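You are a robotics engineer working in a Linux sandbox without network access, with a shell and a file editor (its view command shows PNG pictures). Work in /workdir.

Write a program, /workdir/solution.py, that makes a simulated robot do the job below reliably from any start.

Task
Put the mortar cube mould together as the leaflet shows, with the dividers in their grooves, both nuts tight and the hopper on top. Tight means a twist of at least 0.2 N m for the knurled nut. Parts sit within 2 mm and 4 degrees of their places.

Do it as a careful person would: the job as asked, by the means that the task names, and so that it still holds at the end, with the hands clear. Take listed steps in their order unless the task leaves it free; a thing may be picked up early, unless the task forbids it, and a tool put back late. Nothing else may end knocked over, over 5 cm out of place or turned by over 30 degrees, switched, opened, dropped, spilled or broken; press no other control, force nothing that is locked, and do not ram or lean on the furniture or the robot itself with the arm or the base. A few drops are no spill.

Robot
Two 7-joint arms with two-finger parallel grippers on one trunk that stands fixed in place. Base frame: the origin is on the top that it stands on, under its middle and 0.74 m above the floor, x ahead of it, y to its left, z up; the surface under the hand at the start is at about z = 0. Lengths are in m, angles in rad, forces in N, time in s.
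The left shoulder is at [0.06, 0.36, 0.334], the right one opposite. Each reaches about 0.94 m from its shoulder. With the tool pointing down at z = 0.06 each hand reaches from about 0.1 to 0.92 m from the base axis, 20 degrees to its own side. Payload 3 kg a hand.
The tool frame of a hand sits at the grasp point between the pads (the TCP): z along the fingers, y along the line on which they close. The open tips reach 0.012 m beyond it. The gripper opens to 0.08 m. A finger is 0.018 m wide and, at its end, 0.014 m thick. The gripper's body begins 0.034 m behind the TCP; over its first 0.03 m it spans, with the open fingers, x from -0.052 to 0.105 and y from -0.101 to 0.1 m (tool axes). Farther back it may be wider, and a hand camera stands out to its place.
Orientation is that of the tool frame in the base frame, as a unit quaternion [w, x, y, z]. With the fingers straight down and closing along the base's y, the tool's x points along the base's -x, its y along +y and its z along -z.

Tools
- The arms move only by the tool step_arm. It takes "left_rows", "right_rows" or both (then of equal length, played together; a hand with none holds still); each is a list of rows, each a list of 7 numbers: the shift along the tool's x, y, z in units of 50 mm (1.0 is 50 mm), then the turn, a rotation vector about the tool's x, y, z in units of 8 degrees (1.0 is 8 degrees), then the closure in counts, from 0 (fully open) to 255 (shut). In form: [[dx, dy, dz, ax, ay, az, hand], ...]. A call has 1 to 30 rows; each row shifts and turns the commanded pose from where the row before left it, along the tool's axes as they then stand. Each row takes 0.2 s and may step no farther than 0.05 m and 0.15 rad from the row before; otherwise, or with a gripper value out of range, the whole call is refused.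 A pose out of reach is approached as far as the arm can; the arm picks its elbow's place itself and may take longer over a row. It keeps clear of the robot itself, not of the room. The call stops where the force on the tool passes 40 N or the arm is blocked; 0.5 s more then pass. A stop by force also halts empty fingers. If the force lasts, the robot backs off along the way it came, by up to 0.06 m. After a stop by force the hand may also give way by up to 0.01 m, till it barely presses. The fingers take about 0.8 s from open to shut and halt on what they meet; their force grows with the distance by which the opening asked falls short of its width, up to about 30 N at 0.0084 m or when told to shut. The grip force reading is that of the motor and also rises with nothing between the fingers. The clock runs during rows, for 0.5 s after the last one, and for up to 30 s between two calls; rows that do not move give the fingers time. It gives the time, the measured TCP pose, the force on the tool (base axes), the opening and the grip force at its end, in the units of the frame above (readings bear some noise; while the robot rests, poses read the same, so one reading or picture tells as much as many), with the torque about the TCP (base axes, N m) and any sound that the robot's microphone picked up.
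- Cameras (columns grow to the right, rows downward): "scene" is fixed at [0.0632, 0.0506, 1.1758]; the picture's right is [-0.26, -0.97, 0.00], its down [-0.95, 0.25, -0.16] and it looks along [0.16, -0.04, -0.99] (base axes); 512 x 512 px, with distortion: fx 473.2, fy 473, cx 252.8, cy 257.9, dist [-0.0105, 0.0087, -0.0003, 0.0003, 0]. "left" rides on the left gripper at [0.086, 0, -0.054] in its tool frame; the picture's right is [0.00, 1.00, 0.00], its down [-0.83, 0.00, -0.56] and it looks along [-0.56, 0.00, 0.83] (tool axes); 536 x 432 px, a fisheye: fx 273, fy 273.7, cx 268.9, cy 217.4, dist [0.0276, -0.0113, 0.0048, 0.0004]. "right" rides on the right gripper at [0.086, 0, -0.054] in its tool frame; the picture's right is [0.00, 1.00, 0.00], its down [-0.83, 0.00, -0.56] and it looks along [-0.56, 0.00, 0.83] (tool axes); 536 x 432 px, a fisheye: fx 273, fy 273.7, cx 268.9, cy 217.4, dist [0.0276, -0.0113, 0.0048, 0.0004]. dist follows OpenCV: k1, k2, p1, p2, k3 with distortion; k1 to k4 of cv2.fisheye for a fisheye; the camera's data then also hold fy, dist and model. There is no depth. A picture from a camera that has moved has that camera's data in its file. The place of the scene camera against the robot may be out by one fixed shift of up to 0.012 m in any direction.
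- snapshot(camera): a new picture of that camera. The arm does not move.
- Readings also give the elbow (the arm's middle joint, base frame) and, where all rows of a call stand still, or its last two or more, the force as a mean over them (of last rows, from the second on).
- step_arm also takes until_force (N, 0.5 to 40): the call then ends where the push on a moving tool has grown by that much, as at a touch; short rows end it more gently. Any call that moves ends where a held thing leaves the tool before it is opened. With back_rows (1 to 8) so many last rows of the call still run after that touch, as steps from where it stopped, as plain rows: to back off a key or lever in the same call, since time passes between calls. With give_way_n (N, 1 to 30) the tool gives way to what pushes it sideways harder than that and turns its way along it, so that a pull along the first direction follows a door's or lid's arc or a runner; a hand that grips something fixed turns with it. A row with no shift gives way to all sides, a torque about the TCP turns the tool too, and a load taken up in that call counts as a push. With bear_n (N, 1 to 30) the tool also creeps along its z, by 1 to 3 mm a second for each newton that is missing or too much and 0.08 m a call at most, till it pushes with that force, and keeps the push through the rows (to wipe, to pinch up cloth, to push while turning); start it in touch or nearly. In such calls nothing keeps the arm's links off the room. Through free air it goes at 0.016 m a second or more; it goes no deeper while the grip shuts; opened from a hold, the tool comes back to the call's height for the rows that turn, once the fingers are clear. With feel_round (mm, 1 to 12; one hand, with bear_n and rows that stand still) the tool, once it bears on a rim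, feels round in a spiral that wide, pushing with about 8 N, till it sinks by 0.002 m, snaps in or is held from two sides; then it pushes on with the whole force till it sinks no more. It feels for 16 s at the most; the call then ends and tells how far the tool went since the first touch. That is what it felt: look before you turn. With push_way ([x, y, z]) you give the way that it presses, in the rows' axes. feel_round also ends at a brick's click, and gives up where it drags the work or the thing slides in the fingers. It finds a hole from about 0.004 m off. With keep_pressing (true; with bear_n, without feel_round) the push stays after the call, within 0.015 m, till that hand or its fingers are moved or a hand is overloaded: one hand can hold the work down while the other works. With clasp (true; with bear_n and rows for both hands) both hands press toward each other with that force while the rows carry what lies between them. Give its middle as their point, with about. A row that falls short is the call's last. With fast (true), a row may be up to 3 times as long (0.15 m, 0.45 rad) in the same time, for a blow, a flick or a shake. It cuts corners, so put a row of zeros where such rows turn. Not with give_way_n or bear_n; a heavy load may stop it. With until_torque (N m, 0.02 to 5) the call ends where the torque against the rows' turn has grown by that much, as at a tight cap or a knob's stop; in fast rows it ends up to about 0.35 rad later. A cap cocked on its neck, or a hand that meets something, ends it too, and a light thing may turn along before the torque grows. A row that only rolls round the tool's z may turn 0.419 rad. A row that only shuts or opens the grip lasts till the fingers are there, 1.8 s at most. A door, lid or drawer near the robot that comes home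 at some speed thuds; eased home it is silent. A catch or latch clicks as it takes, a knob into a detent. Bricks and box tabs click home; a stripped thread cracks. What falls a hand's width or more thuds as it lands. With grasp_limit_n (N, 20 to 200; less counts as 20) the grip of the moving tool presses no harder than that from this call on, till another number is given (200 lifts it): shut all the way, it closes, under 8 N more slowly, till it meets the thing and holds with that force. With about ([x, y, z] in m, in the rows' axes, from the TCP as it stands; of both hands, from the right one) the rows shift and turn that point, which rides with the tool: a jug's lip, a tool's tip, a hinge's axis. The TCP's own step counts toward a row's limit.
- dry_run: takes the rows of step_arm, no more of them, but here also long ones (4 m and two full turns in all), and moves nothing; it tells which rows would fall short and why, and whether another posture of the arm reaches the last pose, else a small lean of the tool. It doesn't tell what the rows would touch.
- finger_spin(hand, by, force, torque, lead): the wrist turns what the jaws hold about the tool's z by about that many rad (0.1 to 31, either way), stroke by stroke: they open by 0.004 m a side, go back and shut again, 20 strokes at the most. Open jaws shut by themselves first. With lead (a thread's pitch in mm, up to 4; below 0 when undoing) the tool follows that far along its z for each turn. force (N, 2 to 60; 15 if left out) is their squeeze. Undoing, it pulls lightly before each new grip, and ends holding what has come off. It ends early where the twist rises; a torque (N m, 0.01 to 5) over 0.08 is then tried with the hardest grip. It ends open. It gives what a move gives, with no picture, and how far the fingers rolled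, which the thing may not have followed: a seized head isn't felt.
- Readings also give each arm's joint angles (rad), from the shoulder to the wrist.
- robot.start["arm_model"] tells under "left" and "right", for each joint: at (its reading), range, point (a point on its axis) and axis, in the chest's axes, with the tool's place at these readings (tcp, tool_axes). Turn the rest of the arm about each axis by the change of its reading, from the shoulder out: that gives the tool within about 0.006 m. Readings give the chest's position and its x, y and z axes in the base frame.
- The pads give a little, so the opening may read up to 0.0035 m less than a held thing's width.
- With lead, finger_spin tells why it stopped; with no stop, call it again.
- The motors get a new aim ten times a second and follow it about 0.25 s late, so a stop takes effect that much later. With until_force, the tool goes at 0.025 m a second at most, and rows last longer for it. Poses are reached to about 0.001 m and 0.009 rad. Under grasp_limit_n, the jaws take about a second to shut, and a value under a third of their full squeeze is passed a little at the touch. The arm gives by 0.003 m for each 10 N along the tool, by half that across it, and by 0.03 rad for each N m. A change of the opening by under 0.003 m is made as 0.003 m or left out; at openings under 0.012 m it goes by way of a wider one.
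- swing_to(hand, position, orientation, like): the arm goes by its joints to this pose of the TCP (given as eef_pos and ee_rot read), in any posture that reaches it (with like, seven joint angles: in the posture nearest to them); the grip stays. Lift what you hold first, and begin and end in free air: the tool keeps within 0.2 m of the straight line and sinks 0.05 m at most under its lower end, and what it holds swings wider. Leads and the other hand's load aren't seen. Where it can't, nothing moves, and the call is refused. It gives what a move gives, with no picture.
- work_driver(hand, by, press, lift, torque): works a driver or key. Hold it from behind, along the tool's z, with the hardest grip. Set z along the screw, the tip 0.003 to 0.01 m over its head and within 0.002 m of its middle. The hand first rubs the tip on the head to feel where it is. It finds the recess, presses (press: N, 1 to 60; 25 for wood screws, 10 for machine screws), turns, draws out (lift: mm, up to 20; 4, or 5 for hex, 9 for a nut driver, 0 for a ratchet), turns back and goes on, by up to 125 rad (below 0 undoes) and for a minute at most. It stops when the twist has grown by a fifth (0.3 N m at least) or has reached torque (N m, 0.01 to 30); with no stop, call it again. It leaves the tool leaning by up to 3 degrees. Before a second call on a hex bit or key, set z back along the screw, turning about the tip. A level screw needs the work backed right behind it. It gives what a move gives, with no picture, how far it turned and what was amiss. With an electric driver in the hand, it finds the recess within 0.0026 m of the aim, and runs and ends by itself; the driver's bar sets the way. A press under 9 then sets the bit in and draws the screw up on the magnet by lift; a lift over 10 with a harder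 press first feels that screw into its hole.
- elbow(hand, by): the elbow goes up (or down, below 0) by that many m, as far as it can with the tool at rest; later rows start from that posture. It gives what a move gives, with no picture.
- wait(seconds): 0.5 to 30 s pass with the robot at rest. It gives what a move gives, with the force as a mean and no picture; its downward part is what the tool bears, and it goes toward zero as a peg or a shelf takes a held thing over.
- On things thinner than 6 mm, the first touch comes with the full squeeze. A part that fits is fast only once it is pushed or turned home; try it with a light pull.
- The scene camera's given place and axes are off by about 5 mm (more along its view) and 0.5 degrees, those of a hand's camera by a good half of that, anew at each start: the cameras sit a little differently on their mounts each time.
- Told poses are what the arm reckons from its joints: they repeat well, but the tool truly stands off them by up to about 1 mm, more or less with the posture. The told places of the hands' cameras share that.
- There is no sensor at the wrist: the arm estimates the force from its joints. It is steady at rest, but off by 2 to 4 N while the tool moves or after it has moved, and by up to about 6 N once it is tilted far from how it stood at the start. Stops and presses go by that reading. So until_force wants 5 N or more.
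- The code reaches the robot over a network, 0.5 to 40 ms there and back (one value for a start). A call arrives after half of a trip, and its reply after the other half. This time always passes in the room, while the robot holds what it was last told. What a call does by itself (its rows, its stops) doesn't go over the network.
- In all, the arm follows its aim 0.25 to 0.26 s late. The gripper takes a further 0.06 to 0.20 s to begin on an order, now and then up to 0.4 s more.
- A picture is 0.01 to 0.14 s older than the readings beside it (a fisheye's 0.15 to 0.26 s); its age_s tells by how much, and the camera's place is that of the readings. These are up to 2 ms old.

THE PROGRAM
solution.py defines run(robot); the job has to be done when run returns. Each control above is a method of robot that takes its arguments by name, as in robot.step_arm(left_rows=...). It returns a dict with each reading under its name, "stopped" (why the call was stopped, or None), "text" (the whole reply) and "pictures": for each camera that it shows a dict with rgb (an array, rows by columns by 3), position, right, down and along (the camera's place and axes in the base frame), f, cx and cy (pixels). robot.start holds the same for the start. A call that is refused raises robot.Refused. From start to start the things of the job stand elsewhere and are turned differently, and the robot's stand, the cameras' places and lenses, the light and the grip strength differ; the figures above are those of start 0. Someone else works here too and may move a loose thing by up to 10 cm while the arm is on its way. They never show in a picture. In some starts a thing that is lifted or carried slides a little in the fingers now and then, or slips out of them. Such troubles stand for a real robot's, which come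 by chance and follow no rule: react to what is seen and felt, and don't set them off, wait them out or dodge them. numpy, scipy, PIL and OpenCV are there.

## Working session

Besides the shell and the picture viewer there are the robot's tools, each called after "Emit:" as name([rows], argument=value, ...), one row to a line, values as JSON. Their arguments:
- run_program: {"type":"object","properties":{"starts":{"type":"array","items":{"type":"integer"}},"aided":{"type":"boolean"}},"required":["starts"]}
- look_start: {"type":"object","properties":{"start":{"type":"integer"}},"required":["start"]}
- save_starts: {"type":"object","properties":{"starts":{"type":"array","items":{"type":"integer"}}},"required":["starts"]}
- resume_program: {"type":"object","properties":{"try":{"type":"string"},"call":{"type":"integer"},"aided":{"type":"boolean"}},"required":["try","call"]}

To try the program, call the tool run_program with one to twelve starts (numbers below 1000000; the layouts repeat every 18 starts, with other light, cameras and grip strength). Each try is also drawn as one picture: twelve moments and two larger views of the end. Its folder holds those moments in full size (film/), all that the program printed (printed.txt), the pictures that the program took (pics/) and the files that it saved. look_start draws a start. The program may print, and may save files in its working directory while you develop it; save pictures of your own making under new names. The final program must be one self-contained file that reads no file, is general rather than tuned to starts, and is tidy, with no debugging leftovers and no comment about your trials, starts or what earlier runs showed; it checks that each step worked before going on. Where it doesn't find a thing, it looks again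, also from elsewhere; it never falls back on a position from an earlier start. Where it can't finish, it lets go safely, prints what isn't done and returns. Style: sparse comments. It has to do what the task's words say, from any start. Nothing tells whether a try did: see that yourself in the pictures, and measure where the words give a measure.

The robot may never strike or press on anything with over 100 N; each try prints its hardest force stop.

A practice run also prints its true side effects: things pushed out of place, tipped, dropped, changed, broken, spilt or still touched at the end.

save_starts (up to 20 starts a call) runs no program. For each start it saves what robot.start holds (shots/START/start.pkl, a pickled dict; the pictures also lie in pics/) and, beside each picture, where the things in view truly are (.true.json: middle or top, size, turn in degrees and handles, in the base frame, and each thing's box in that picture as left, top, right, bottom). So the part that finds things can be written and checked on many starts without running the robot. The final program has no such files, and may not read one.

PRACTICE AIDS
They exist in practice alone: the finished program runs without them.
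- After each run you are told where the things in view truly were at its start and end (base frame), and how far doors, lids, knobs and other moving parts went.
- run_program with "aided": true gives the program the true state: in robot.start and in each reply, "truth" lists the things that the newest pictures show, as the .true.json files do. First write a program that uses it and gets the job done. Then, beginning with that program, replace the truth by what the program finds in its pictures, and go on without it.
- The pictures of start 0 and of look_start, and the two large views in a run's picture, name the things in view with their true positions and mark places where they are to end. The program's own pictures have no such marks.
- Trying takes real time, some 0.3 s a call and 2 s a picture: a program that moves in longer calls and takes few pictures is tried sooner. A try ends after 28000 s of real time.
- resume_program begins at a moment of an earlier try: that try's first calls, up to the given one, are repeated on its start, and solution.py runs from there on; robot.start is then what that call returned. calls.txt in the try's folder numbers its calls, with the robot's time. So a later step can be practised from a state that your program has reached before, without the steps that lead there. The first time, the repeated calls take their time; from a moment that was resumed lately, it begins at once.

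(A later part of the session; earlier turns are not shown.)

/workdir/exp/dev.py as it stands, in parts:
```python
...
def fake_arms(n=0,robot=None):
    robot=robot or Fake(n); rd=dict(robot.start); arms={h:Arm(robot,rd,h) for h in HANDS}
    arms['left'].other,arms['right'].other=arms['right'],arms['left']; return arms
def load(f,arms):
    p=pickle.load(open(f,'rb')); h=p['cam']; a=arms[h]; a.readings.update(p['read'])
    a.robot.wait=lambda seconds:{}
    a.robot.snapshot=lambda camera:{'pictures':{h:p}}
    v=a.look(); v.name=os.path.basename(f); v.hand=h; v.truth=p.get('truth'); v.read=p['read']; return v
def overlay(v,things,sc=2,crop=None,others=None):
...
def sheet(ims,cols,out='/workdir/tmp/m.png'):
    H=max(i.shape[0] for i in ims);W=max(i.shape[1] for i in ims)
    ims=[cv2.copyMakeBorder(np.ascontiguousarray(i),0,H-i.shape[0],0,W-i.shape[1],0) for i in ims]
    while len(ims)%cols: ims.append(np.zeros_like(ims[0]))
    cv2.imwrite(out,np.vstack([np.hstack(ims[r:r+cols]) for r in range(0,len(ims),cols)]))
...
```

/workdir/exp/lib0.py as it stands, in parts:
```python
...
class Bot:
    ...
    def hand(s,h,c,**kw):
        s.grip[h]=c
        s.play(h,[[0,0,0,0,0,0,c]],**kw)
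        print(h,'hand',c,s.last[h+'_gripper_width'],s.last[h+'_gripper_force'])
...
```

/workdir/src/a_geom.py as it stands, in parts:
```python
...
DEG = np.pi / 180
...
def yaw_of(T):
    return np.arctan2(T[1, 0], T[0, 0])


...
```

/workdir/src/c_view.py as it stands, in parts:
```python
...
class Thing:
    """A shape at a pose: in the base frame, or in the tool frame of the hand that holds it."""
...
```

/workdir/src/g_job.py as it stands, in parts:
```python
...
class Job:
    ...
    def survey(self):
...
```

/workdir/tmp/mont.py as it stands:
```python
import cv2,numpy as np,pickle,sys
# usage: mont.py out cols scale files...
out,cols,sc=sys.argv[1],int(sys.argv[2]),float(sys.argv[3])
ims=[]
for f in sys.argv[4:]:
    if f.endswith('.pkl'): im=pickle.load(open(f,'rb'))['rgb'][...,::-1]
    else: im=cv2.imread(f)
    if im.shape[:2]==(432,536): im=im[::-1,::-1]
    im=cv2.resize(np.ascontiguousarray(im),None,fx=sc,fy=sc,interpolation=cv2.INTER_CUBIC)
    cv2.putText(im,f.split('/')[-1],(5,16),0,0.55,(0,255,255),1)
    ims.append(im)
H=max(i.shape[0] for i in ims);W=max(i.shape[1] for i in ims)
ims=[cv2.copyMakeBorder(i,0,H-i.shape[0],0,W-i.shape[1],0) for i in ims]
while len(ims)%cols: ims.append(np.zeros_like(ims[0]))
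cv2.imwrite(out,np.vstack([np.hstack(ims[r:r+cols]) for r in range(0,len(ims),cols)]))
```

Emit:
run_program(starts=[18,19,21,22,23,26,33,34])

```text
start 18: the program ran to its end; ended at 168 s after 126 calls; force stops 0; side effects: none; picture: runs/010_start18/film.png
truly, at the start (base frame, m): mould base middle [0.359, 0.008, 0.038], turned -97.0 degrees; mould middle wall middle [0.254, 0.052, 0.02], turned -98.0 degrees; mould side wall middle [0.205, 0.033, 0.02], turned -106.0 degrees; mould side wall middle [0.127, -0.229, 0.02], turned -12.0 degrees; mould divider middle [0.486, 0.323, 0.026], turned -97.0 degrees; mould divider middle [0.481, 0.285, 0.026], turned -97.0 degrees; mould divider middle [0.476, 0.247, 0.026], turned -97.0 degrees; mould divider middle [0.471, 0.21, 0.026], turned -97.0 degrees; clamp bar middle [0.471, -0.074, 0.009], turned 165.0 degrees; mould divider middle [0.303, -0.192, 0.026], turned -97.0 degrees; mould divider middle [0.299, -0.23, 0.026], turned -97.0 degrees; mould divider middle [0.294, -0.268, 0.026], turned -97.0 degrees; mould divider middle [0.289, -0.305, 0.026], turned -97.0 degrees; clamp bar middle [0.252, 0.358, 0.009], turned 22.0 degrees; filling hopper middle [0.457, -0.311, 0.02], turned -118.0 degrees; knurled nut middle [0.568, 0.338, 0.009], turned -61.0 degrees
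truly, at the end (base frame, m): mould base middle [0.359, 0.008, 0.038], turned -97.0 degrees; mould middle wall middle [0.36, 0.008, 0.035], turned -97.0 degrees; mould side wall middle [0.413, 0.001, 0.035], turned 83.0 degrees; mould side wall middle [0.127, -0.229, 0.02], turned -12.0 degrees; mould divider middle [0.486, 0.323, 0.026], turned -97.0 degrees; mould divider middle [0.481, 0.285, 0.026], turned -97.0 degrees; mould divider middle [0.476, 0.247, 0.026], turned -97.0 degrees; mould divider middle [0.471, 0.21, 0.026], turned -97.0 degrees; clamp bar middle [0.471, -0.074, 0.009], turned 165.0 degrees; mould divider middle [0.303, -0.192, 0.026], turned -97.0 degrees; mould divider middle [0.299, -0.23, 0.026], turned -97.0 degrees; mould divider middle [0.294, -0.268, 0.026], turned -97.0 degrees; mould divider middle [0.289, -0.305, 0.026], turned -97.0 degrees; clamp bar middle [0.252, 0.358, 0.009], turned 22.0 degrees; filling hopper middle [0.457, -0.311, 0.02], turned -118.0 degrees; knurled nut middle [0.568, 0.338, 0.009], turned -61.0 degrees
FAILED Trouble('the left arm refused: it found no way there; nothing moved')

start 19: the program ran to its end; ended at 135 s after 99 calls; force stops 0; side effects: none; picture: runs/010_start19/film.png
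truly, at the start (base frame, m): mould base middle [0.348, 0.003, 0.038], turned 95.0 degrees; mould middle wall middle [0.139, -0.023, 0.02], turned -94.0 degrees; mould side wall middle [0.253, 0.341, 0.02], turned -97.0 degrees; mould side wall middle [0.144, -0.184, 0.02], turned 6.0 degrees; mould divider middle [0.315, 0.297, 0.026], turned -93.0 degrees; mould divider middle [0.313, 0.259, 0.026], turned -93.0 degrees; mould divider middle [0.31, 0.221, 0.026], turned -93.0 degrees; mould divider middle [0.308, 0.183, 0.026], turned -93.0 degrees; clamp bar middle [0.421, 0.412, 0.009], turned -170.0 degrees; mould divider middle [0.304, -0.227, 0.026], turned -92.0 degrees; mould divider middle [0.303, -0.265, 0.026], turned -92.0 degrees; mould divider middle [0.302, -0.303, 0.026], turned -92.0 degrees; mould divider middle [0.301, -0.341, 0.026], turned -92.0 degrees; clamp bar middle [0.181, 0.232, 0.009], turned -170.0 degrees; filling hopper middle [0.471, -0.388, 0.02], turned -149.0 degrees; knurled nut middle [0.474, -0.035, 0.009], turned -171.0 degrees
truly, at the end (base frame, m): mould base middle [0.348, 0.003, 0.038], turned 95.0 degrees; mould middle wall middle [0.377, 0.011, 0.028], turned 93.0 degrees; mould side wall middle [0.253, 0.341, 0.02], turned -97.0 degrees; mould side wall middle [0.144, -0.184, 0.02], turned 6.0 degrees; mould divider middle [0.315, 0.297, 0.026], turned -93.0 degrees; mould divider middle [0.313, 0.259, 0.026], turned -93.0 degrees; mould divider middle [0.31, 0.221, 0.026], turned -93.0 degrees; mould divider middle [0.308, 0.183, 0.026], turned -93.0 degrees; clamp bar middle [0.421, 0.412, 0.009], turned -170.0 degrees; mould divider middle [0.304, -0.227, 0.026], turned -92.0 degrees; mould divider middle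 [0.303, -0.265, 0.026], turned -92.0 degrees; mould divider middle [0.302, -0.303, 0.026], turned -92.0 degrees; mould divider middle [0.301, -0.341, 0.026], turned -92.0 degrees; clamp bar middle [0.181, 0.232, 0.009], turned -170.0 degrees; filling hopper middle [0.471, -0.388, 0.02], turned -149.0 degrees; knurled nut middle [0.474, -0.035, 0.009], turned -171.0 degrees
FAILED Trouble('the left arm was stopped: stopped (left hand): the held thing left the tool; the commanded pose is now the measured one')

start 21: the program ran to its end; ended at 575 s after 505 calls; force stops 0; side effects: none; picture: runs/010_start21/film.png
truly, at the start (base frame, m): mould base middle [0.455, 0.046, 0.038], turned 93.0 degrees; mould middle wall middle [0.209, 0.142, 0.02], turned 168.0 degrees; mould side wall middle [0.285, 0.359, 0.02], turned -91.0 degrees; mould side wall middle [0.164, -0.063, 0.02], turned 64.0 degrees; mould divider middle [0.352, 0.374, 0.026], turned -95.0 degrees; mould divider middle [0.349, 0.336, 0.026], turned -95.0 degrees; mould divider middle [0.346, 0.299, 0.026], turned -95.0 degrees; mould divider middle [0.343, 0.261, 0.026], turned -95.0 degrees; clamp bar middle [0.482, 0.277, 0.009], turned -35.0 degrees; mould divider middle [0.313, -0.185, 0.026], turned -97.0 degrees; mould divider middle [0.309, -0.223, 0.026], turned -97.0 degrees; mould divider middle [0.304, -0.26, 0.026], turned -97.0 degrees; mould divider middle [0.3, -0.298, 0.026], turned -97.0 degrees; clamp bar middle [0.179, 0.279, 0.009], turned -21.0 degrees; filling hopper middle [0.482, -0.314, 0.02], turned -82.0 degrees; knurled nut middle [0.613, 0.275, 0.009], turned 37.0 degrees
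truly, at the end (base frame, m): mould base middle [0.455, 0.046, 0.038], turned 93.0 degrees; mould middle wall middle [0.455, 0.046, 0.035], turned -87.0 degrees; mould side wall middle [0.401, 0.043, 0.035], turned -87.0 degrees; mould side wall middle [0.509, 0.049, 0.035], turned 93.0 degrees; mould divider middle [0.481, 0.071, 0.035], turned -87.0 degrees; mould divider middle [0.484, 0.023, 0.035], turned 93.0 degrees; mould divider middle [0.478, 0.119, 0.035], turned 93.0 degrees; mould divider middle [0.432, -0.027, 0.035], turned -87.0 degrees; clamp bar middle [0.45, 0.144, 0.056], turned -87.0 degrees; mould divider middle [0.427, 0.068, 0.035], turned -87.0 degrees; mould divider middle [0.424, 0.116, 0.035], turned 93.0 degrees; mould divider middle [0.43, 0.02, 0.035], turned 93.0 degrees; mould divider middle [0.486, -0.025, 0.035], turned -86.0 degrees; clamp bar middle [0.461, -0.052, 0.056], turned 93.0 degrees; filling hopper middle [0.482, -0.314, 0.02], turned -82.0 degrees; knurled nut middle [0.613, 0.275, 0.009], turned 37.0 degrees

start 22: the program ran to its end; ended at 276 s after 221 calls; force stops 0; side effects: gang divider10 is still touched; gang divider10 does not stay where it was left; picture: runs/010_start22/film.png
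truly, at the start (base frame, m): mould base middle [0.302, 0.294, 0.038], turned 150.0 degrees; mould middle wall middle [0.057, 0.136, 0.02], turned 103.0 degrees; mould side wall middle [0.044, 0.618, 0.02], turned 121.0 degrees; mould side wall middle [0.199, -0.141, 0.02], turned -152.0 degrees; mould divider middle [0.19, 0.567, 0.026], turned -84.0 degrees; mould divider middle [0.194, 0.529, 0.026], turned -84.0 degrees; mould divider middle [0.198, 0.492, 0.026], turned -84.0 degrees; mould divider middle [0.202, 0.454, 0.026], turned -84.0 degrees; clamp bar middle [0.268, 0.642, 0.009], turned 12.0 degrees; mould divider middle [0.291, 0.076, 0.026], turned -80.0 degrees; mould divider middle [0.297, 0.039, 0.026], turned -80.0 degrees; mould divider middle [0.304, 0.001, 0.026], turned -80.0 degrees; mould divider middle [0.311, -0.036, 0.026], turned -80.0 degrees; clamp bar middle [0.319, 0.507, 0.009], turned -104.0 degrees; filling hopper middle [0.537, 0.007, 0.02], turned 86.0 degrees; knurled nut middle [0.181, 0.703, 0.009], turned -95.0 degrees
truly, at the end (base frame, m): mould base middle [0.302, 0.294, 0.038], turned 150.0 degrees; mould middle wall middle [0.302, 0.295, 0.035], turned 150.0 degrees; mould side wall middle [0.275, 0.248, 0.035], turned -30.0 degrees; mould side wall middle [0.329, 0.341, 0.035], turned 150.0 degrees; mould divider middle [0.19, 0.567, 0.026], turned -84.0 degrees; mould divider middle [0.194, 0.529, 0.026], turned -84.0 degrees; mould divider middle [0.198, 0.492, 0.026], turned -84.0 degrees; mould divider middle [0.202, 0.454, 0.026], turned -84.0 degrees; clamp bar middle [0.268, 0.642, 0.009], turned 12.0 degrees; mould divider middle [0.353, 0.237, 0.076], turned 150.0 degrees; mould divider middle [0.297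, 0.039, 0.026], turned -80.0 degrees; mould divider middle [0.304, 0.001, 0.026], turned -80.0 degrees; mould divider middle [0.31, -0.036, 0.026], turned -80.0 degrees; clamp bar middle [0.319, 0.507, 0.009], turned -104.0 degrees; filling hopper middle [0.537, 0.007, 0.02], turned 86.0 degrees; knurled nut middle [0.181, 0.703, 0.009], turned -95.0 degrees
FAILED Trouble('the divider does not go in')

start 23: the program ran to its end; ended at 605 s after 516 calls; force stops 0; side effects: none; picture: runs/010_start23/film.png
truly, at the start (base frame, m): mould base middle [0.356, 0.031, 0.038], turned 101.0 degrees; mould middle wall middle [0.239, 0.007, 0.02], turned -76.0 degrees; mould side wall middle [0.138, 0.113, 0.02], turned -95.0 degrees; mould side wall middle [0.128, -0.173, 0.02], turned 105.0 degrees; mould divider middle [0.233, 0.336, 0.026], turned -76.0 degrees; mould divider middle [0.242, 0.299, 0.026], turned -76.0 degrees; mould divider middle [0.252, 0.262, 0.026], turned -76.0 degrees; mould divider middle [0.261, 0.226, 0.026], turned -76.0 degrees; clamp bar middle [0.404, 0.266, 0.009], turned -65.0 degrees; mould divider middle [0.303, -0.161, 0.026], turned -44.0 degrees; mould divider middle [0.33, -0.188, 0.026], turned -44.0 degrees; mould divider middle [0.357, -0.214, 0.026], turned -44.0 degrees; mould divider middle [0.384, -0.241, 0.026], turned -44.0 degrees; clamp bar middle [0.537, 0.385, 0.009], turned 23.0 degrees; filling hopper middle [0.526, -0.235, 0.02], turned 10.0 degrees; knurled nut middle [0.455, 0.202, 0.009], turned 76.0 degrees
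truly, at the end (base frame, m): mould base middle [0.356, 0.031, 0.038], turned 101.0 degrees; mould middle wall middle [0.356, 0.03, 0.035], turned -79.0 degrees; mould side wall middle [0.41, 0.041, 0.035], turned 101.0 degrees; mould side wall middle [0.304, 0.02, 0.035], turned -79.0 degrees; mould divider middle [0.387, 0.012, 0.035], turned -78.0 degrees; mould divider middle [0.379, 0.06, 0.035], turned -78.0 degrees; mould divider middle [0.369, 0.107, 0.035], turned -78.0 degrees; mould divider middle [0.344, -0.046, 0.035], turned 101.0 degrees; clamp bar middle [0.376, -0.066, 0.056], turned 101.0 degrees; mould divider middle [0.335, 0.001, 0.035], turned -79.0 degrees; mould divider middle [0.316, 0.095, 0.035], turned 102.0 degrees; mould divider middle [0.397, -0.035, 0.035], turned -78.0 degrees; mould divider middle [0.325, 0.048, 0.035], turned 102.0 degrees; clamp bar middle [0.337, 0.126, 0.056], turned -79.0 degrees; filling hopper middle [0.526, -0.235, 0.02], turned 10.0 degrees; knurled nut middle [0.455, 0.202, 0.009], turned 76.0 degrees

start 26: the program ran to its end; ended at 176 s after 129 calls; force stops 0; side effects: none; picture: runs/010_start26/film.png
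truly, at the start (base frame, m): mould base middle [0.348, 0.07, 0.038], turned 55.0 degrees; mould middle wall middle [0.18, 0.015, 0.02], turned -80.0 degrees; mould side wall middle [0.009, 0.171, 0.02], turned 176.0 degrees; mould side wall middle [0.204, -0.302, 0.02], turned 139.0 degrees; mould divider middle [0.23, 0.398, 0.026], turned -79.0 degrees; mould divider middle [0.237, 0.361, 0.026], turned -79.0 degrees; mould divider middle [0.244, 0.324, 0.026], turned -79.0 degrees; mould divider middle [0.252, 0.286, 0.026], turned -79.0 degrees; clamp bar middle [0.352, 0.246, 0.009], turned -75.0 degrees; mould divider middle [0.331, -0.117, 0.026], turned -79.0 degrees; mould divider middle [0.338, -0.154, 0.026], turned -79.0 degrees; mould divider middle [0.345, -0.192, 0.026], turned -79.0 degrees; mould divider middle [0.352, -0.229, 0.026], turned -79.0 degrees; clamp bar middle [0.414, 0.519, 0.009], turned -132.0 degrees; filling hopper middle [0.508, -0.213, 0.02], turned -169.0 degrees; knurled nut middle [0.444, 0.327, 0.009], turned -149.0 degrees
truly, at the end (base frame, m): mould base middle [0.348, 0.07, 0.038], turned 55.0 degrees; mould middle wall middle [0.348, 0.07, 0.035], turned 55.0 degrees; mould side wall middle [0.009, 0.171, 0.02], turned 176.0 degrees; mould side wall middle [0.204, -0.302, 0.02], turned 139.0 degrees; mould divider middle [0.23, 0.398, 0.026], turned -79.0 degrees; mould divider middle [0.237, 0.361, 0.026], turned -79.0 degrees; mould divider middle [0.244, 0.324, 0.026], turned -79.0 degrees; mould divider middle [0.252, 0.286, 0.026], turned -79.0 degrees; clamp bar middle [0.352, 0.246, 0.009], turned -75.0 degrees; mould divider middle [0.331, -0.117, 0.026], turned -79.0 degrees; mould divider middle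 [0.338, -0.154, 0.026], turned -79.0 degrees; mould divider middle [0.345, -0.192, 0.026], turned -79.0 degrees; mould divider middle [0.352, -0.229, 0.026], turned -79.0 degrees; clamp bar middle [0.414, 0.519, 0.009], turned -132.0 degrees; filling hopper middle [0.508, -0.213, 0.02], turned -169.0 degrees; knurled nut middle [0.444, 0.327, 0.009], turned -149.0 degrees
FAILED Trouble('the fingers missed the side wall')

start 33: the program ran to its end; ended at 604 s after 501 calls; force stops 0; side effects: none; picture: runs/010_start33/film.png
truly, at the start (base frame, m): mould base middle [0.425, 0.218, 0.038], turned -103.0 degrees; mould middle wall middle [0.273, 0.277, 0.02], turned -92.0 degrees; mould side wall middle [0.138, 0.494, 0.02], turned -32.0 degrees; mould side wall middle [0.157, 0.091, 0.02], turned -124.0 degrees; mould divider middle [0.302, 0.544, 0.026], turned -83.0 degrees; mould divider middle [0.307, 0.507, 0.026], turned -83.0 degrees; mould divider middle [0.311, 0.469, 0.026], turned -83.0 degrees; mould divider middle [0.316, 0.431, 0.026], turned -83.0 degrees; clamp bar middle [0.432, 0.455, 0.009], turned -80.0 degrees; mould divider middle [0.28, 0.029, 0.026], turned -83.0 degrees; mould divider middle [0.285, -0.009, 0.026], turned -83.0 degrees; mould divider middle [0.29, -0.047, 0.026], turned -83.0 degrees; mould divider middle [0.295, -0.084, 0.026], turned -83.0 degrees; clamp bar middle [0.466, 0.545, 0.009], turned 87.0 degrees; filling hopper middle [0.449, -0.059, 0.02], turned -70.0 degrees; knurled nut middle [0.173, 0.244, 0.009], turned 165.0 degrees
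truly, at the end (base frame, m): mould base middle [0.425, 0.218, 0.038], turned -103.0 degrees; mould middle wall middle [0.425, 0.218, 0.035], turned -103.0 degrees; mould side wall middle [0.478, 0.206, 0.035], turned 77.0 degrees; mould side wall middle [0.372, 0.23, 0.035], turned -103.0 degrees; mould divider middle [0.468, 0.282, 0.035], turned -103.0 degrees; mould divider middle [0.457, 0.236, 0.035], turned -103.0 degrees; mould divider middle [0.447, 0.189, 0.035], turned -104.0 degrees; mould divider middle [0.436, 0.142, 0.035], turned -103.0 degrees; clamp bar middle [0.448, 0.314, 0.056], turned 77.0 degrees; mould divider middle [0.394, 0.201, 0.035], turned -103.0 degrees; mould divider middle [0.383, 0.154, 0.035], turned 77.0 degrees; mould divider middle [0.416, 0.295, 0.035], turned 77.0 degrees; mould divider middle [0.405, 0.248, 0.035], turned 77.0 degrees; clamp bar middle [0.404, 0.122, 0.056], turned 77.0 degrees; filling hopper middle [0.449, -0.059, 0.02], turned -70.0 degrees; knurled nut middle [0.173, 0.244, 0.009], turned 165.0 degrees

start 34: the program ran to its end; ended at 154 s after 121 calls; force stops 0; side effects: none; picture: runs/010_start34/film.png
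truly, at the start (base frame, m): mould base middle [0.419, 0.074, 0.038], turned -106.0 degrees; mould middle wall middle [0.171, 0.08, 0.02], turned 8.0 degrees; mould side wall middle [0.579, 0.444, 0.02], turned -13.0 degrees; mould side wall middle [0.173, -0.122, 0.02], turned 97.0 degrees; mould divider middle [0.418, 0.42, 0.026], turned -113.0 degrees; mould divider middle [0.403, 0.385, 0.026], turned -113.0 degrees; mould divider middle [0.388, 0.35, 0.026], turned -113.0 degrees; mould divider middle [0.373, 0.315, 0.026], turned -113.0 degrees; clamp bar middle [0.598, 0.344, 0.009], turned 100.0 degrees; mould divider middle [0.312, -0.078, 0.026], turned -104.0 degrees; mould divider middle [0.303, -0.115, 0.026], turned -104.0 degrees; mould divider middle [0.294, -0.152, 0.026], turned -104.0 degrees; mould divider middle [0.285, -0.189, 0.026], turned -104.0 degrees; clamp bar middle [0.247, 0.236, 0.009], turned -57.0 degrees; filling hopper middle [0.434, -0.174, 0.02], turned -95.0 degrees; knurled nut middle [0.563, 0.529, 0.009], turned 11.0 degrees
truly, at the end (base frame, m): mould base middle [0.419, 0.074, 0.038], turned -106.0 degrees; mould middle wall middle [0.42, 0.074, 0.035], turned -106.0 degrees; mould side wall middle [0.579, 0.444, 0.02], turned -13.0 degrees; mould side wall middle [0.368, 0.089, 0.035], turned -106.0 degrees; mould divider middle [0.418, 0.42, 0.026], turned -113.0 degrees; mould divider middle [0.403, 0.385, 0.026], turned -113.0 degrees; mould divider middle [0.388, 0.35, 0.026], turned -113.0 degrees; mould divider middle [0.373, 0.315, 0.026], turned -113.0 degrees; clamp bar middle [0.598, 0.344, 0.009], turned 100.0 degrees; mould divider middle [0.312, -0.078, 0.026], turned -104.0 degrees; mould divider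 middle [0.303, -0.115, 0.026], turned -104.0 degrees; mould divider middle [0.294, -0.152, 0.026], turned -104.0 degrees; mould divider middle [0.285, -0.189, 0.026], turned -104.0 degrees; clamp bar middle [0.247, 0.236, 0.009], turned -57.0 degrees; filling hopper middle [0.434, -0.174, 0.02], turned -95.0 degrees; knurled nut middle [0.563, 0.529, 0.009], turned 11.0 degrees
FAILED Trouble('no way to take the side wall')
```

```bash
cd /workdir; L(){ grep -v -E '^snap| wait |^  |^!! Trace' runs/010_start$1/log.txt | cut -c1-220; }; echo == 18; L 18 | tail -9; echo == 19; L 19 | grep -A40 '## c' | head -44; echo == 26; L 26 | tail -16
```

```text
== 18
# sight [0.90 2677.57] [359.2 7.9 0.2][0.0 -0.0 82.9] seat off [0.0 0.0 0.0][0.0 0.0 0.0]
## c122 plan side wall left 3.6 from [128 -229] grasp [64 0] pitch 10 to [320.0 -480.0 0.0][0.0 0.0 90.0] cpu 3
c123 163s swing_to r n=0  p=[569.5 -308.8 362.8] F=[-2.4 0.7 0.5] Tz=0.05 w=0.0359 J=[-0.05 -0.16 0.14 2.19 0.05 1.05 -0.69] dq=0.01
c124 166s swing_to r n=0  p=[329.4 -543.3 616.4] F=[0.2 2.4 -0.7] Tz=0.06 w=0.0359 J=[-0.56 -0.60 -0.02 1.90 -0.01 1.84 -0.58] dq=0.03
c125 168s swing_to l n=0  p=[571.9 171.6 389.0] F=[-1.0 0.5 -0.8] Tz=0.04 w=0.0359 J=[0.08 0.01 0.32 1.90 -0.12 1.33 0.34] dq=0.04
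!! REFUSED swing_to the left arm refused: it found no way there; nothing moved
<run_path>.Trouble: the left arm refused: it found no way there; nothing moved

## c126 end
== 19
## c56 plan middle wall left 3.8 from [139 -23] grasp [-64 0] pitch 20 to [480.0 240.0 0.0][0.0 0.0 90.0] cpu 2
c57 86s swing_to l n=0  p=[198.0 -27.9 166.0] F=[-2.8 -2.5 0.5] Tz=0.1 w=0.0801 J=[0.96 -0.03 0.29 2.56 -0.12 0.79 -2.04] dq=0.08
c58 89s swing_to l n=0  p=[134.1 -87.2 121.8] F=[-2.2 -0.9 0.2] Tz=0.12 w=0.0801 J=[0.48 0.43 0.94 2.29 -0.48 1.02 0.15] dq=0.01
c59 90s step_arm l n=1  p=[134.1 -87.2 121.7] F=[-2.2 -0.9 0.3] Tz=0.11 w=0.0363
# confirm middle wall True [139.0 -23.6 0.0][0.0 0.0 86.2] [0.97 820.89]
c62 94s step_arm l n=3 until_force=9 p=[134.8 -87.4 60.6] F=[-0.7 0.6 1.1] Tz=0.24 w=0.0363
# confirm middle wall True [139.2 -24.0 0.0][-0.0 0.0 86.2] [0.96 885.75]
c65 97s step_arm l n=1 until_force=9 p=[134.6 -87.4 36.4] F=[-2.0 -0.5 1.3] Tz=0.24 w=0.0363
# confirm middle wall True [139.3 -23.7 0.0][-0.0 0.0 86.1] [0.91 771.27]
c68 99s step_arm l n=1  p=[134.7 -87.3 36.5] F=[-2.1 -0.5 1.3] Tz=0.25 w=0.0138
# feel middle wall [-0.1 -0.1 0.8][0.1 -0.2 0.1] [0.96 716.19]
c71 102s step_arm l n=3  p=[135.3 -87.7 120.7] F=[-1.6 -1.6 -4.0] Tz=-0.01 w=0.0138
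c72 104s swing_to l n=0  p=[406.3 69.2 166.1] F=[-1.7 -0.6 -2.5] Tz=0.1 w=0.0138 J=[0.99 0.14 -0.18 2.35 -0.41 0.98 -0.50] dq=0.01
c73 106s swing_to l n=0  p=[479.8 176.0 96.8] F=[-0.8 -1.1 -3.0] Tz=0.05 w=0.0138 J=[1.18 0.33 -0.67 2.42 -0.17 0.65 -0.90] dq=0.04
# feel middle wall [-0.0 -0.4 0.4][0.1 0.5 0.0] [0.93 705.70]
c76 109s step_arm l n=5 until_force=9 p=[479.7 175.9 46.7] F=[-1.4 -0.4 -1.9] Tz=0.24 w=0.0138
# feel middle wall [-0.4 -0.2 0.5][0.2 0.8 -0.0] [0.97 681.66]
c79 112s step_arm l n=2 until_force=9 p=[479.6 176.0 35.8] F=[-1.3 0.1 -2.6] Tz=0.08 w=0.0138 | stopped in row 2 (left hand): touch
c80 113s step_arm l n=1  p=[479.6 175.9 35.8] F=[-1.3 0.0 -0.2] Tz=0.08 w=0.036
c81 114s step_arm l n=3  p=[479.6 176.1 96.3] F=[-0.8 -1.9 -0.6] Tz=0.01 w=0.036
# confirm middle wall True [479.9 239.9 0.0][-0.0 0.0 90.1] [0.97 905.03]
## c83 plan middle wall left 0.5 from [480 240] grasp [0 0] pitch 10 seat [0 0] cpu 0
c84 117s swing_to l n=0  p=[464.4 181.2 107.2] F=[-1.0 -1.1 0.1] Tz=0.03 w=0.036 J=[0.60 0.19 -0.17 2.48 0.01 0.64 -0.09] dq=0.02
c85 120s swing_to l n=0  p=[479.5 239.9 120.4] F=[-2.0 0.4 0.9] Tz=0.18 w=0.036 J=[-0.37 0.11 0.62 2.63 0.28 0.39 1.56] dq=0.05
# confirm middle wall True [479.4 240.4 0.0][-0.0 0.0 90.1] [0.97 868.19]
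c88 124s step_arm l n=3 until_force=9 p=[479.0 240.3 60.4] F=[-0.8 0.9 -1.1] Tz=0.23 w=0.036
# confirm middle wall True [479.4 240.4 0.0][-0.0 0.0 90.0] [0.93 847.98]
c91 127s step_arm l n=1 until_force=9 p=[478.9 240.2 35.7] F=[-0.8 0.2 -0.8] Tz=0.3 w=0.036
# confirm middle wall True [479.3 240.3 0.0][-0.0 0.0 90.0] [0.96 687.88]
c94 129s step_arm l n=1  p=[478.8 240.3 35.9] F=[-0.7 0.7 0.1] Tz=0.2 w=0.0138
# feel middle wall [-0.2 0.4 0.3][-0.1 -0.2 -0.2] [0.91 622.13]
c97 131s step_arm l n=3  p=[478.6 240.0 120.2] F=[-1.0 -0.3 -4.5] Tz=0.06 w=0.0138
c98 133s swing_to l n=0  p=[451.6 148.0 141.0] F=[-1.5 0.4 -3.5] Tz=0.07 w=0.0138 J=[0.07 0.07 0.40 2.56 0.15 0.56 0.88] dq=0.00
c99 135s swing_to l n=0  p=[348.5 3.8 147.8] F=[-2.6 -0.1 -0.7] Tz=0.07 w=0.0 J=[1.01 0.12 -0.10 2.43 -0.12 0.74 -0.46] dq=0.03 | stopped (left hand): the held thing left the tool; the commanded pose is now the measured 
<run_path>.Trouble: the left arm was stopped: stopped (left hand): the held thing left the tool; the commanded pose is now the measured one

## c99 end
== 26
# sight [0.98 1874.71] [348.1 70.4 0.2][0.1 -0.1 55.3] seat off [0.0 0.0 0.0][0.0 0.0 0.0]
## c115 plan side wall left 3.0 from [9 171] grasp [0 0] pitch 10 seat [0 -54] cpu 4
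c116 160s swing_to r n=0  p=[552.1 -267.9 387.5] F=[1.7 1.4 -1.1] Tz=0.03 w=0.0359 J=[0.16 -0.12 0.03 2.05 -0.01 1.31 -0.29] dq=0.01
c117 163s swing_to r n=0  p=[329.6 -544.1 616.8] F=[0.6 1.2 0.7] Tz=0.06 w=0.0359 J=[-0.57 -0.60 -0.02 1.90 -0.01 1.84 -0.58] dq=0.03
c118 166s swing_to l n=0  p=[616.0 394.2 447.6] F=[-0.7 0.9 -0.1] Tz=-0.31 w=0.0359 J=[0.58 -0.34 -0.49 2.31 -1.29 0.77 -1.32] dq=0.05
c119 168s swing_to l n=0  p=[198.5 98.7 143.4] F=[0.5 0.3 0.3] Tz=0.02 w=0.0359 J=[1.64 -0.08 -0.89 2.74 -2.51 -0.29 -2.14] dq=0.18
c120 170s swing_to l n=0  p=[7.9 171.5 117.7] F=[-0.2 0.7 1.1] Tz=0.02 w=0.0359 J=[1.90 -0.04 -0.42 2.86 -2.71 -0.38 -2.14] dq=0.30
# confirm side wall True [9.2 171.1 0.0][-0.0 0.0 176.0] [0.98 825.80]
c123 172s step_arm l n=2 until_force=9 p=[8.3 171.0 118.0] F=[-0.1 0.7 1.2] Tz=0.03 w=0.0359 | left hand out of reach, approached as far as the arm can: row 1 (row 1: the arm would meet the robot's body; short by 0.029 m
# confirm side wall True [9.2 171.1 0.0][-0.0 0.0 176.0] [0.98 825.77]
c126 174s step_arm l n=3 until_force=9 p=[8.3 171.0 117.9] F=[0.0 0.7 1.3] Tz=0.02 w=0.0359 | left hand out of reach, approached as far as the arm can: row 1 (row 1: the arm would meet the robot's body; short by 0.028 m 
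# confirm side wall True [9.2 171.1 0.0][0.0 0.0 176.0] [0.99 825.77]
c129 176s step_arm l n=1  p=[8.3 171.0 117.9] F=[0.0 0.7 1.3] Tz=0.02 w=0.0
<run_path>.Trouble: the fingers missed the side wall

## c129 end
```

```bash
cd /workdir && L(){ grep -v -E '^snap| wait |^  |^!! Trace' runs/010_start$1/log.txt | cut -c1-220; }; echo == 22; L 22 | tail -68 | head -42; python - <<'E'
exec(open('/workdir/exp/dev.py').read())
for n in (34,26):
    tr,ts=pickle.load(open(f'/workdir/runs/010_start{n}/survey.pkl','rb'))
    print([(k,np.round(p[:2,3]*1e3),round(yaw_of(p)/DEG)) for k,p,h,s in ts if 'wall' in k])
E
```

```text
== 22
# confirm divider True [290.7 76.1 6.0][-0.0 0.0 9.8] [0.93 252.49]
c169 234s step_arm r n=3 until_force=9 p=[291.0 76.3 64.9] F=[-0.4 -1.2 2.3] Tz=0.02 w=0.0197
# confirm divider True [290.8 76.0 6.0][-0.0 0.0 9.3] [0.81 326.37]
c172 237s step_arm r n=1 until_force=9 p=[290.9 76.1 42.0] F=[-1.3 -0.8 1.7] Tz=0.0 w=0.0197
# confirm divider True [290.3 76.1 6.0][-0.0 0.0 9.1] [0.75 357.80]
c175 239s step_arm r n=1  p=[290.8 75.9 42.1] F=[-1.1 -1.1 1.8] Tz=0.0 w=0.0078
# feel divider [-0.5 0.2 -0.2][-0.0 0.1 0.2] [0.87 310.75]
c178 241s step_arm r n=3  p=[290.2 75.5 126.8] F=[2.2 -1.7 -1.9] Tz=-0.14 w=0.0078
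c179 245s swing_to r n=0  p=[351.7 233.9 126.2] F=[-0.6 -1.5 -1.8] Tz=-0.06 w=0.0075 J=[1.11 0.60 0.01 1.77 -0.01 0.78 0.07] dq=0.01
# feel divider [1.1 -0.2 -1.1][-0.0 1.8 0.1] [0.80 310.17]
# sight [0.82 3651.94] [302.4 294.7 0.1][-0.1 -0.3 149.7] seat off [-0.1 -0.0 0.0][-0.0 -0.0 -0.1]
# part in seat frame [1.6 1.0 74.1][-0.0 1.6 0.5]
c182 248s step_arm r n=1 until_force=9 p=[351.7 236.8 102.2] F=[0.8 0.3 0.1] Tz=-0.01 w=0.0075
# feel divider [1.2 0.0 -1.3][-0.0 1.7 0.2] [0.83 301.74]
# sight [0.82 3811.06] [302.3 295.0 0.3][-0.1 -0.4 149.7] seat off [-0.0 -0.0 0.0][-0.0 -0.0 -0.0]
# part in seat frame [0.1 0.4 49.9][0.2 -0.0 0.2]
c185 250s step_arm r n=1 until_force=9 p=[351.4 237.1 96.2] F=[0.3 -1.8 0.3] Tz=0.07 w=0.0075 | stopped in row 1 (right hand): touch
# feel divider [1.2 -0.4 -0.9][-0.1 2.2 0.1] [0.76 314.00]
# sight [0.78 3728.72] [302.4 295.1 0.5][-0.1 -0.5 149.6] seat off [-0.0 -0.0 0.0][-0.0 0.0 -0.0]
# part in seat frame [0.1 -0.8 44.0][-0.1 0.3 0.1]
c188 252s step_arm r n=5 until_force=7 p=[351.4 236.8 95.9] F=[0.6 -2.5 1.0] Tz=-0.01 w=0.0075 | stopped in row 3 (right hand): touch
# feel divider [1.4 -0.4 -0.6][-0.1 2.3 0.1] [0.80 315.04]
# sight [0.83 3724.63] [302.4 295.2 0.1][-0.1 -0.4 149.6] seat off [-0.0 -0.0 0.0][0.0 0.0 -0.0]
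# part in seat frame [0.6 -0.5 44.5][0.1 0.6 0.1]
c191 254s step_arm r n=1  p=[352.6 236.9 96.2] F=[-0.6 -2.0 0.7] Tz=0.05 w=0.0075
# feel divider [1.4 -0.6 -0.6][-0.2 2.5 0.1] [0.79 318.13]
# sight [0.83 3807.29] [302.1 295.4 0.0][-0.1 -0.4 149.7] seat off [-0.1 -0.0 -0.0][-0.0 0.0 -0.0]
# part in seat frame [0.5 0.4 44.9][-0.2 0.1 -0.5]
c194 256s step_arm r n=4 until_force=7 p=[352.9 236.6 96.1] F=[0.7 -2.3 -0.2] Tz=-0.1 w=0.0075 | stopped in row 2 (right hand): touch
# feel divider [1.5 -0.5 -0.6][-0.2 2.5 0.0] [0.78 312.92]
# sight [0.82 3813.45] [302.4 295.2 0.0][-0.1 -0.5 149.6] seat off [-0.1 -0.0 0.0][0.0 0.0 -0.1]
# part in seat frame [0.6 0.4 44.8][-0.1 0.1 -0.5]
c197 258s step_arm r n=1  p=[352.8 237.3 96.5] F=[-0.7 -7.5 3.4] Tz=-0.14 w=0.0075
# feel divider [1.5 -0.5 -0.7][-0.2 2.4 -0.0] [0.77 312.21]
# sight [0.82 3816.43] [302.3 295.1 0.2][-0.2 -0.4 149.6] seat off [-0.1 0.0 0.0][-0.0 0.0 -0.0]
# part in seat frame [0.1 0.5 44.8][-0.1 -0.4 0.2]
c200 261s step_arm r n=4 until_force=7 p=[352.3 237.6 96.5] F=[1.1 -1.9 -0.9] Tz=-0.03 w=0.0075 | stopped in row 3 (right hand): touch
# feel divider [1.3 -0.4 -0.4][-0.2 2.4 -0.0] [0.81 312.68]
# sight [0.85 3773.22] [302.5 295.1 0.5][-0.2 -0.4 149.6] seat off [-0.1 0.0 0.0][-0.0 0.0 -0.1]
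# part in seat frame [-1.3 -0.7 44.8][-0.4 0.1 0.2]
c203 263s step_arm r n=1  p=[352.5 238.7 96.6] F=[0.3 -2.4 0.8] Tz=-0.06 w=0.0075
# feel divider [1.3 -0.2 -0.6][-0.2 2.3 0.0] [0.76 277.05]
[('middle wall', array([171.,  80.]), 8), ('side wall', array([ 174., -122.]), 97)]
[('side wall', array([  9., 171.]), 176), ('side wall', array([ 205., -302.]), 139), ('middle wall', array([181.,  15.]), -80)]
```

```bash
cd /workdir && ls runs/ | tr '\n' ' '; cat runs/007*/printed.txt | cut -c1-260 | head -50; sed -n 1,60p exp/e5.py | head -70
```

```text
002_start0 003_start0 004_start0 005_start0 005_start1 005_start2 005_start3 005_start4 005_start5 006_start10 006_start11 006_start12 006_start13 006_start14 006_start15 006_start16 006_start17 006_start6 006_start7 006_start8 006_start9 007_start2 008_start20 009_start12 009_start14 009_start16 009_start5 010_start18 010_start19 010_start21 010_start22 010_start23 010_start26 010_start33 010_start34 import re
def probe(a,T0,way,step,n=27):
    up=raised(T0,max(0,.16-T0[2,3]))
    def row(A,B):
        s=inv(A)@B; return [*map(float,s[:3,3]/.05),*map(float,rotvec(s)/(8*DEG)),a.closure]
    Ts=[a.aim,up,T0]+[shifted(T0,way*step*(k+1)) for k in range(n)]
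    txt=a.robot.dry_run(**{a.hand+'_rows':[row(A,B) for A,B in zip(Ts,Ts[1:])]})['text']
    m=re.search(r'row (\d+)',txt)
    return (int(m.group(1)) if m and 'short' in txt else None),txt
def run(robot):
    rd=dict(robot.start); arms=[Arm(robot,rd,h) for h in HANDS]; arms[0].other,arms[1].other=arms[1],arms[0]
    for a in arms: a.move(raised(a.aim,max(0,.36-a.aim[2,3])))
    for a in arms: a.travel(PARK,Room(a,[],0.27))
    a=arms[1]; room=Room(a,[],.12); a.grip(.03)
    out=open('probe.txt','w')
    for (cx,cy),via,r0,dirs in (((0,0),(.28,-.05),.22,(30,0,-45,-90)),((.06,.36),(.3,.16),.30,(-20,-55,-90)),((.06,-.36),(.36,-.3),.34,(0,45,80))):
      for yaw in (0,90,-90):
        c,q=room.posture([flat(*via,.2,yaw*DEG)@DOWN],near=a.q); a.travel(q,room)
        if cx==0 or yaw==0: a.look()
        for d in dirs:
          for z in (.034,.10):
            u=np.array([np.cos(d*DEG),np.sin(d*DEG),0]); T=flat(cx+r0*u[0],cy+r0*u[1],z,yaw*DEG)@DOWN
            k,txt=probe(a,T,-u,.008)
            r=None
            if k and k>2:
                r=r0-(k-3)*.008; T=flat(cx+(r+.004)*u[0],cy+(r+.004)*u[1],z,yaw*DEG)@DOWN
                k,txt=probe(a,T,-u,.001,16); r=r+.004-(k-3)*.001 if k else None
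            print((cx,cy),'yaw',yaw,'dir',d,'z',z,'last ok r',r and round(r,3),k,txt[:170].replace('\n',' '),file=out,flush=True)
```

```bash
cd /workdir && cat > tmp/see.py <<'E'
# see.py run scale cols n n n ... : snapshots with the world model laid over
exec(open('/workdir/exp/dev.py').read())
def world(run,n,arms):
    tr,ts=pickle.load(open(f'{run}/w{n:03d}.pkl','rb')); out=[]
    for h in arms: arms[h].trim[:],arms[h].bench[:]=tr[h]
    for k,p,h,s in ts:
        t=Thing(k,p); t.seat=s; t.hand=h and arms[h]; out.append(t)
    return out
if __name__=='__main__':
    run=glob.glob('/workdir/runs/'+sys.argv[1])[0]; arms=fake_arms(int(run.split('start')[1])); ims=[]
    for n in map(int,sys.argv[4:]):
        things=world(run,n,arms); v=load(f'{run}/s{n:03d}.pkl',arms)
        ims.append(overlay(v,[t for t in things if not t.hand or t.hand.hand==v.hand],float(sys.argv[2])))
    sheet(ims,int(sys.argv[3]))
E
grep -B3 -A1 'c188 ' runs/010_start22/log.txt | grep snap; grep snap runs/010_start22/log.txt | tail -1; python tmp/see.py 010_start22 1.3 2 38 41
```

```text
snap s060 right
```

View /workdir/tmp/m.png

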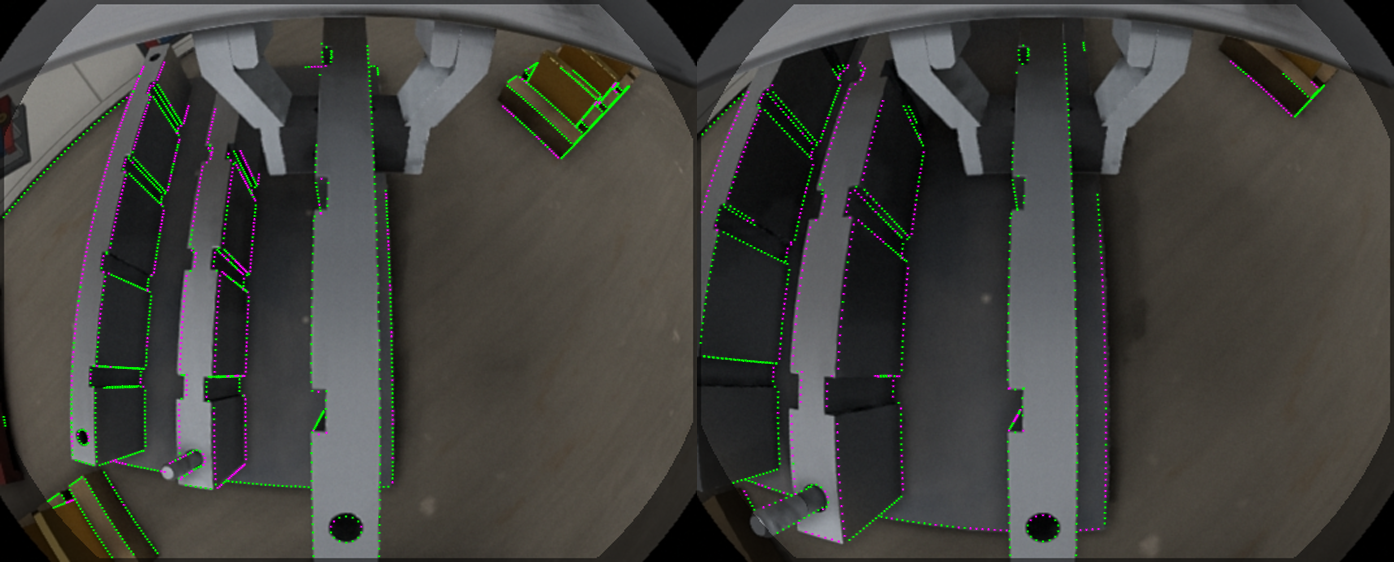

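```bash
cd /workdir && python tmp/see.py 010_start22 1.1 2 53; cp tmp/m.png tmp/m0.png; python tmp/mont.py tmp/m.png 2 1 tmp/m0.png runs/010_start22/film/11*.png; cat runs/007*/probe.txt | cut -c1-150 | awk '{print $1,$2,$4,$6,$8,$12}' | tr '\n' ';'
```

```text
(0, 0) 0 30 0.034 0.097;(0, 0) 0 30 0.1 0.074;(0, 0) 0 0 0.034 0.132;(0, 0) 0 0 0.1 0.111;(0, 0) 0 -45 0.034 None;(0, 0) 0 -45 0.1 None;(0, 0) 0 -90 0.034 None;(0, 0) 0 -90 0.1 None;(0, 0) 90 30 0.034 0.113;(0, 0) 90 30 0.1 0.089;(0, 0) 90 0 0.034 0.132;(0, 0) 90 0 0.1 0.108;(0, 0) 90 -45 0.034 None;(0, 0) 90 -45 0.1 None;(0, 0) 90 -90 0.034 None;(0, 0) 90 -90 0.1 None;(0, 0) -90 30 0.034 None;(0, 0) -90 30 0.1 None;(0, 0) -90 0 0.034 0.132;(0, 0) -90 0 0.1 0.108;(0, 0) -90 -45 0.034 None;(0, 0) -90 -45 0.1 None;(0, 0) -90 -90 0.034 None;(0, 0) -90 -90 0.1 None;(0.06, 0.36) 0 -20 0.034 0.205;(0.06, 0.36) 0 -20 0.1 0.193;(0.06, 0.36) 0 -55 0.034 0.194;(0.06, 0.36) 0 -55 0.1 0.19;(0.06, 0.36) 0 -90 0.034 0.281;(0.06, 0.36) 0 -90 0.1 0.201;(0.06, 0.36) 90 -20 0.034 0.198;(0.06, 0.36) 90 -20 0.1 0.198;(0.06, 0.36) 90 -55 0.034 0.186;(0.06, 0.36) 90 -55 0.1 0.19;(0.06, 0.36) 90 -90 0.034 0.17;(0.06, 0.36) 90 -90 0.1 0.18;(0.06, 0.36) -90 -20 0.034 0.2;(0.06, 0.36) -90 -20 0.1 0.199;(0.06, 0.36) -90 -55 0.034 0.194;(0.06, 0.36) -90 -55 0.1 0.191;(0.06, 0.36) -90 -90 0.034 0.209;(0.06, 0.36) -90 -90 0.1 0.196;(0.06, -0.36) 0 0 0.034 0.218;(0.06, -0.36) 0 0 0.1 0.266;(0.06, -0.36) 0 45 0.034 0.186;(0.06, -0.36) 0 45 0.1 0.254;(0.06, -0.36) 0 80 0.034 None;(0.06, -0.36) 0 80 0.1 None;(0.06, -0.36) 90 0 0.034 0.21;(0.06, -0.36) 90 0 0.1 0.266;(0.06, -0.36) 90 45 0.034 0.178;(0.06, -0.36) 90 45 0.1 0.254;(0.06, -0.36) 90 80 0.034 None;(0.06, -0.36) 90 80 0.1 None;(0.06, -0.36) -90 0 0.034 0.21;(0.06, -0.36) -90 0 0.1 0.266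;(0.06, -0.36) -90 45 0.034 0.186;(0.06, -0.36) -90 45 0.1 0.254;(0.06, -0.36) -90 80 0.034 None;(0.06, -0.36) -90 80 0.1 None;
```

View /workdir/tmp/m.png

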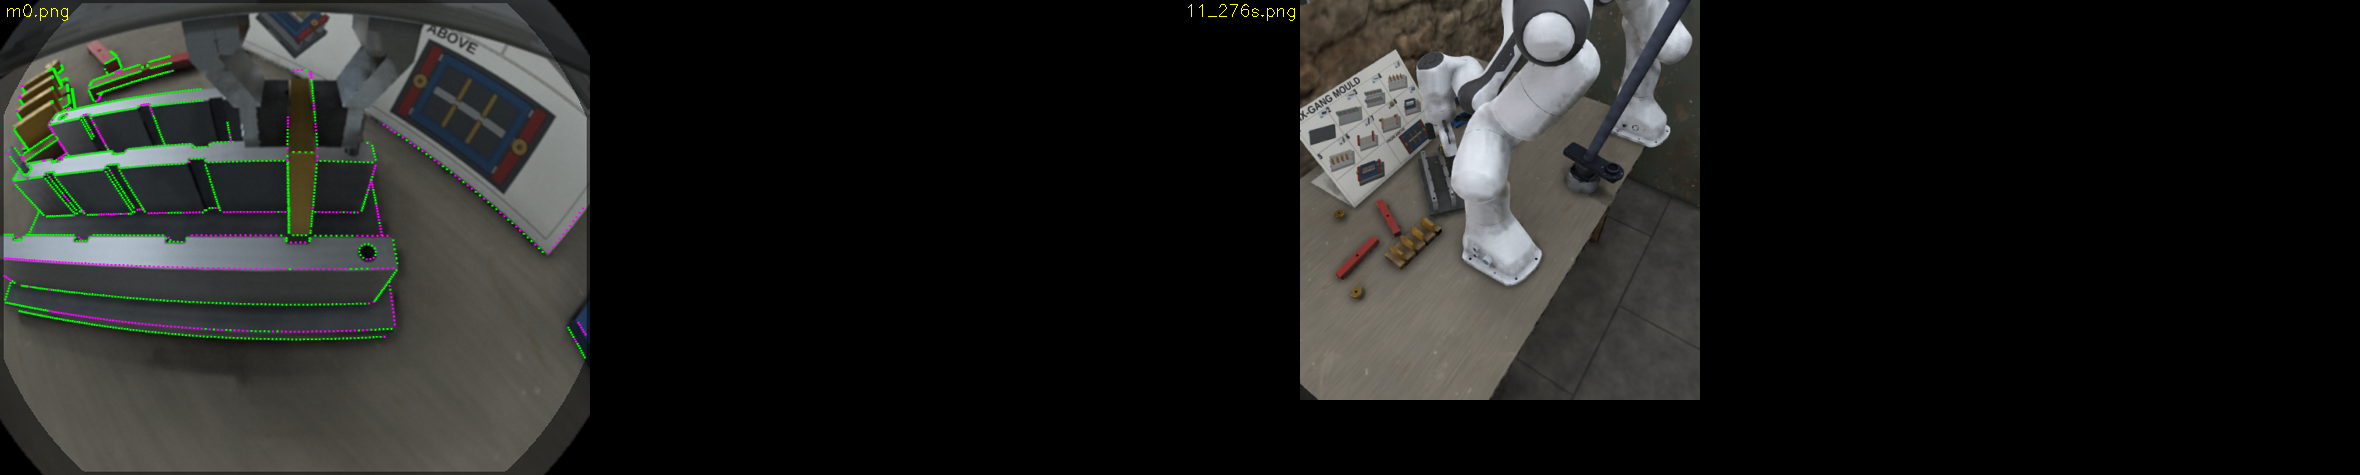

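```bash
cd /workdir && grep -A3 -E 'c175 |c179 ' runs/010_start22/log.txt | grep snap; cat > tmp/z.py <<'E'
exec(open('/workdir/tmp/see.py').read().rsplit("if __name__",1)[0])
run='/workdir/runs/010_start22'; arms=fake_arms(22); ims=[]
for n in (46,47,48):
    things=world(run,n+1,arms); v=load(f'{run}/s{n:03d}.pkl',arms)
    held=[t for t in things if t.hand]
    ims.append(overlay(v,[],3.2,(215,185,325,375))); ims.append(overlay(v,held,3.2,(215,185,325,375),things))
sheet(ims[:4],4)
E
python tmp/z.py
```

```text
snap s046 right
snap s047 right
```

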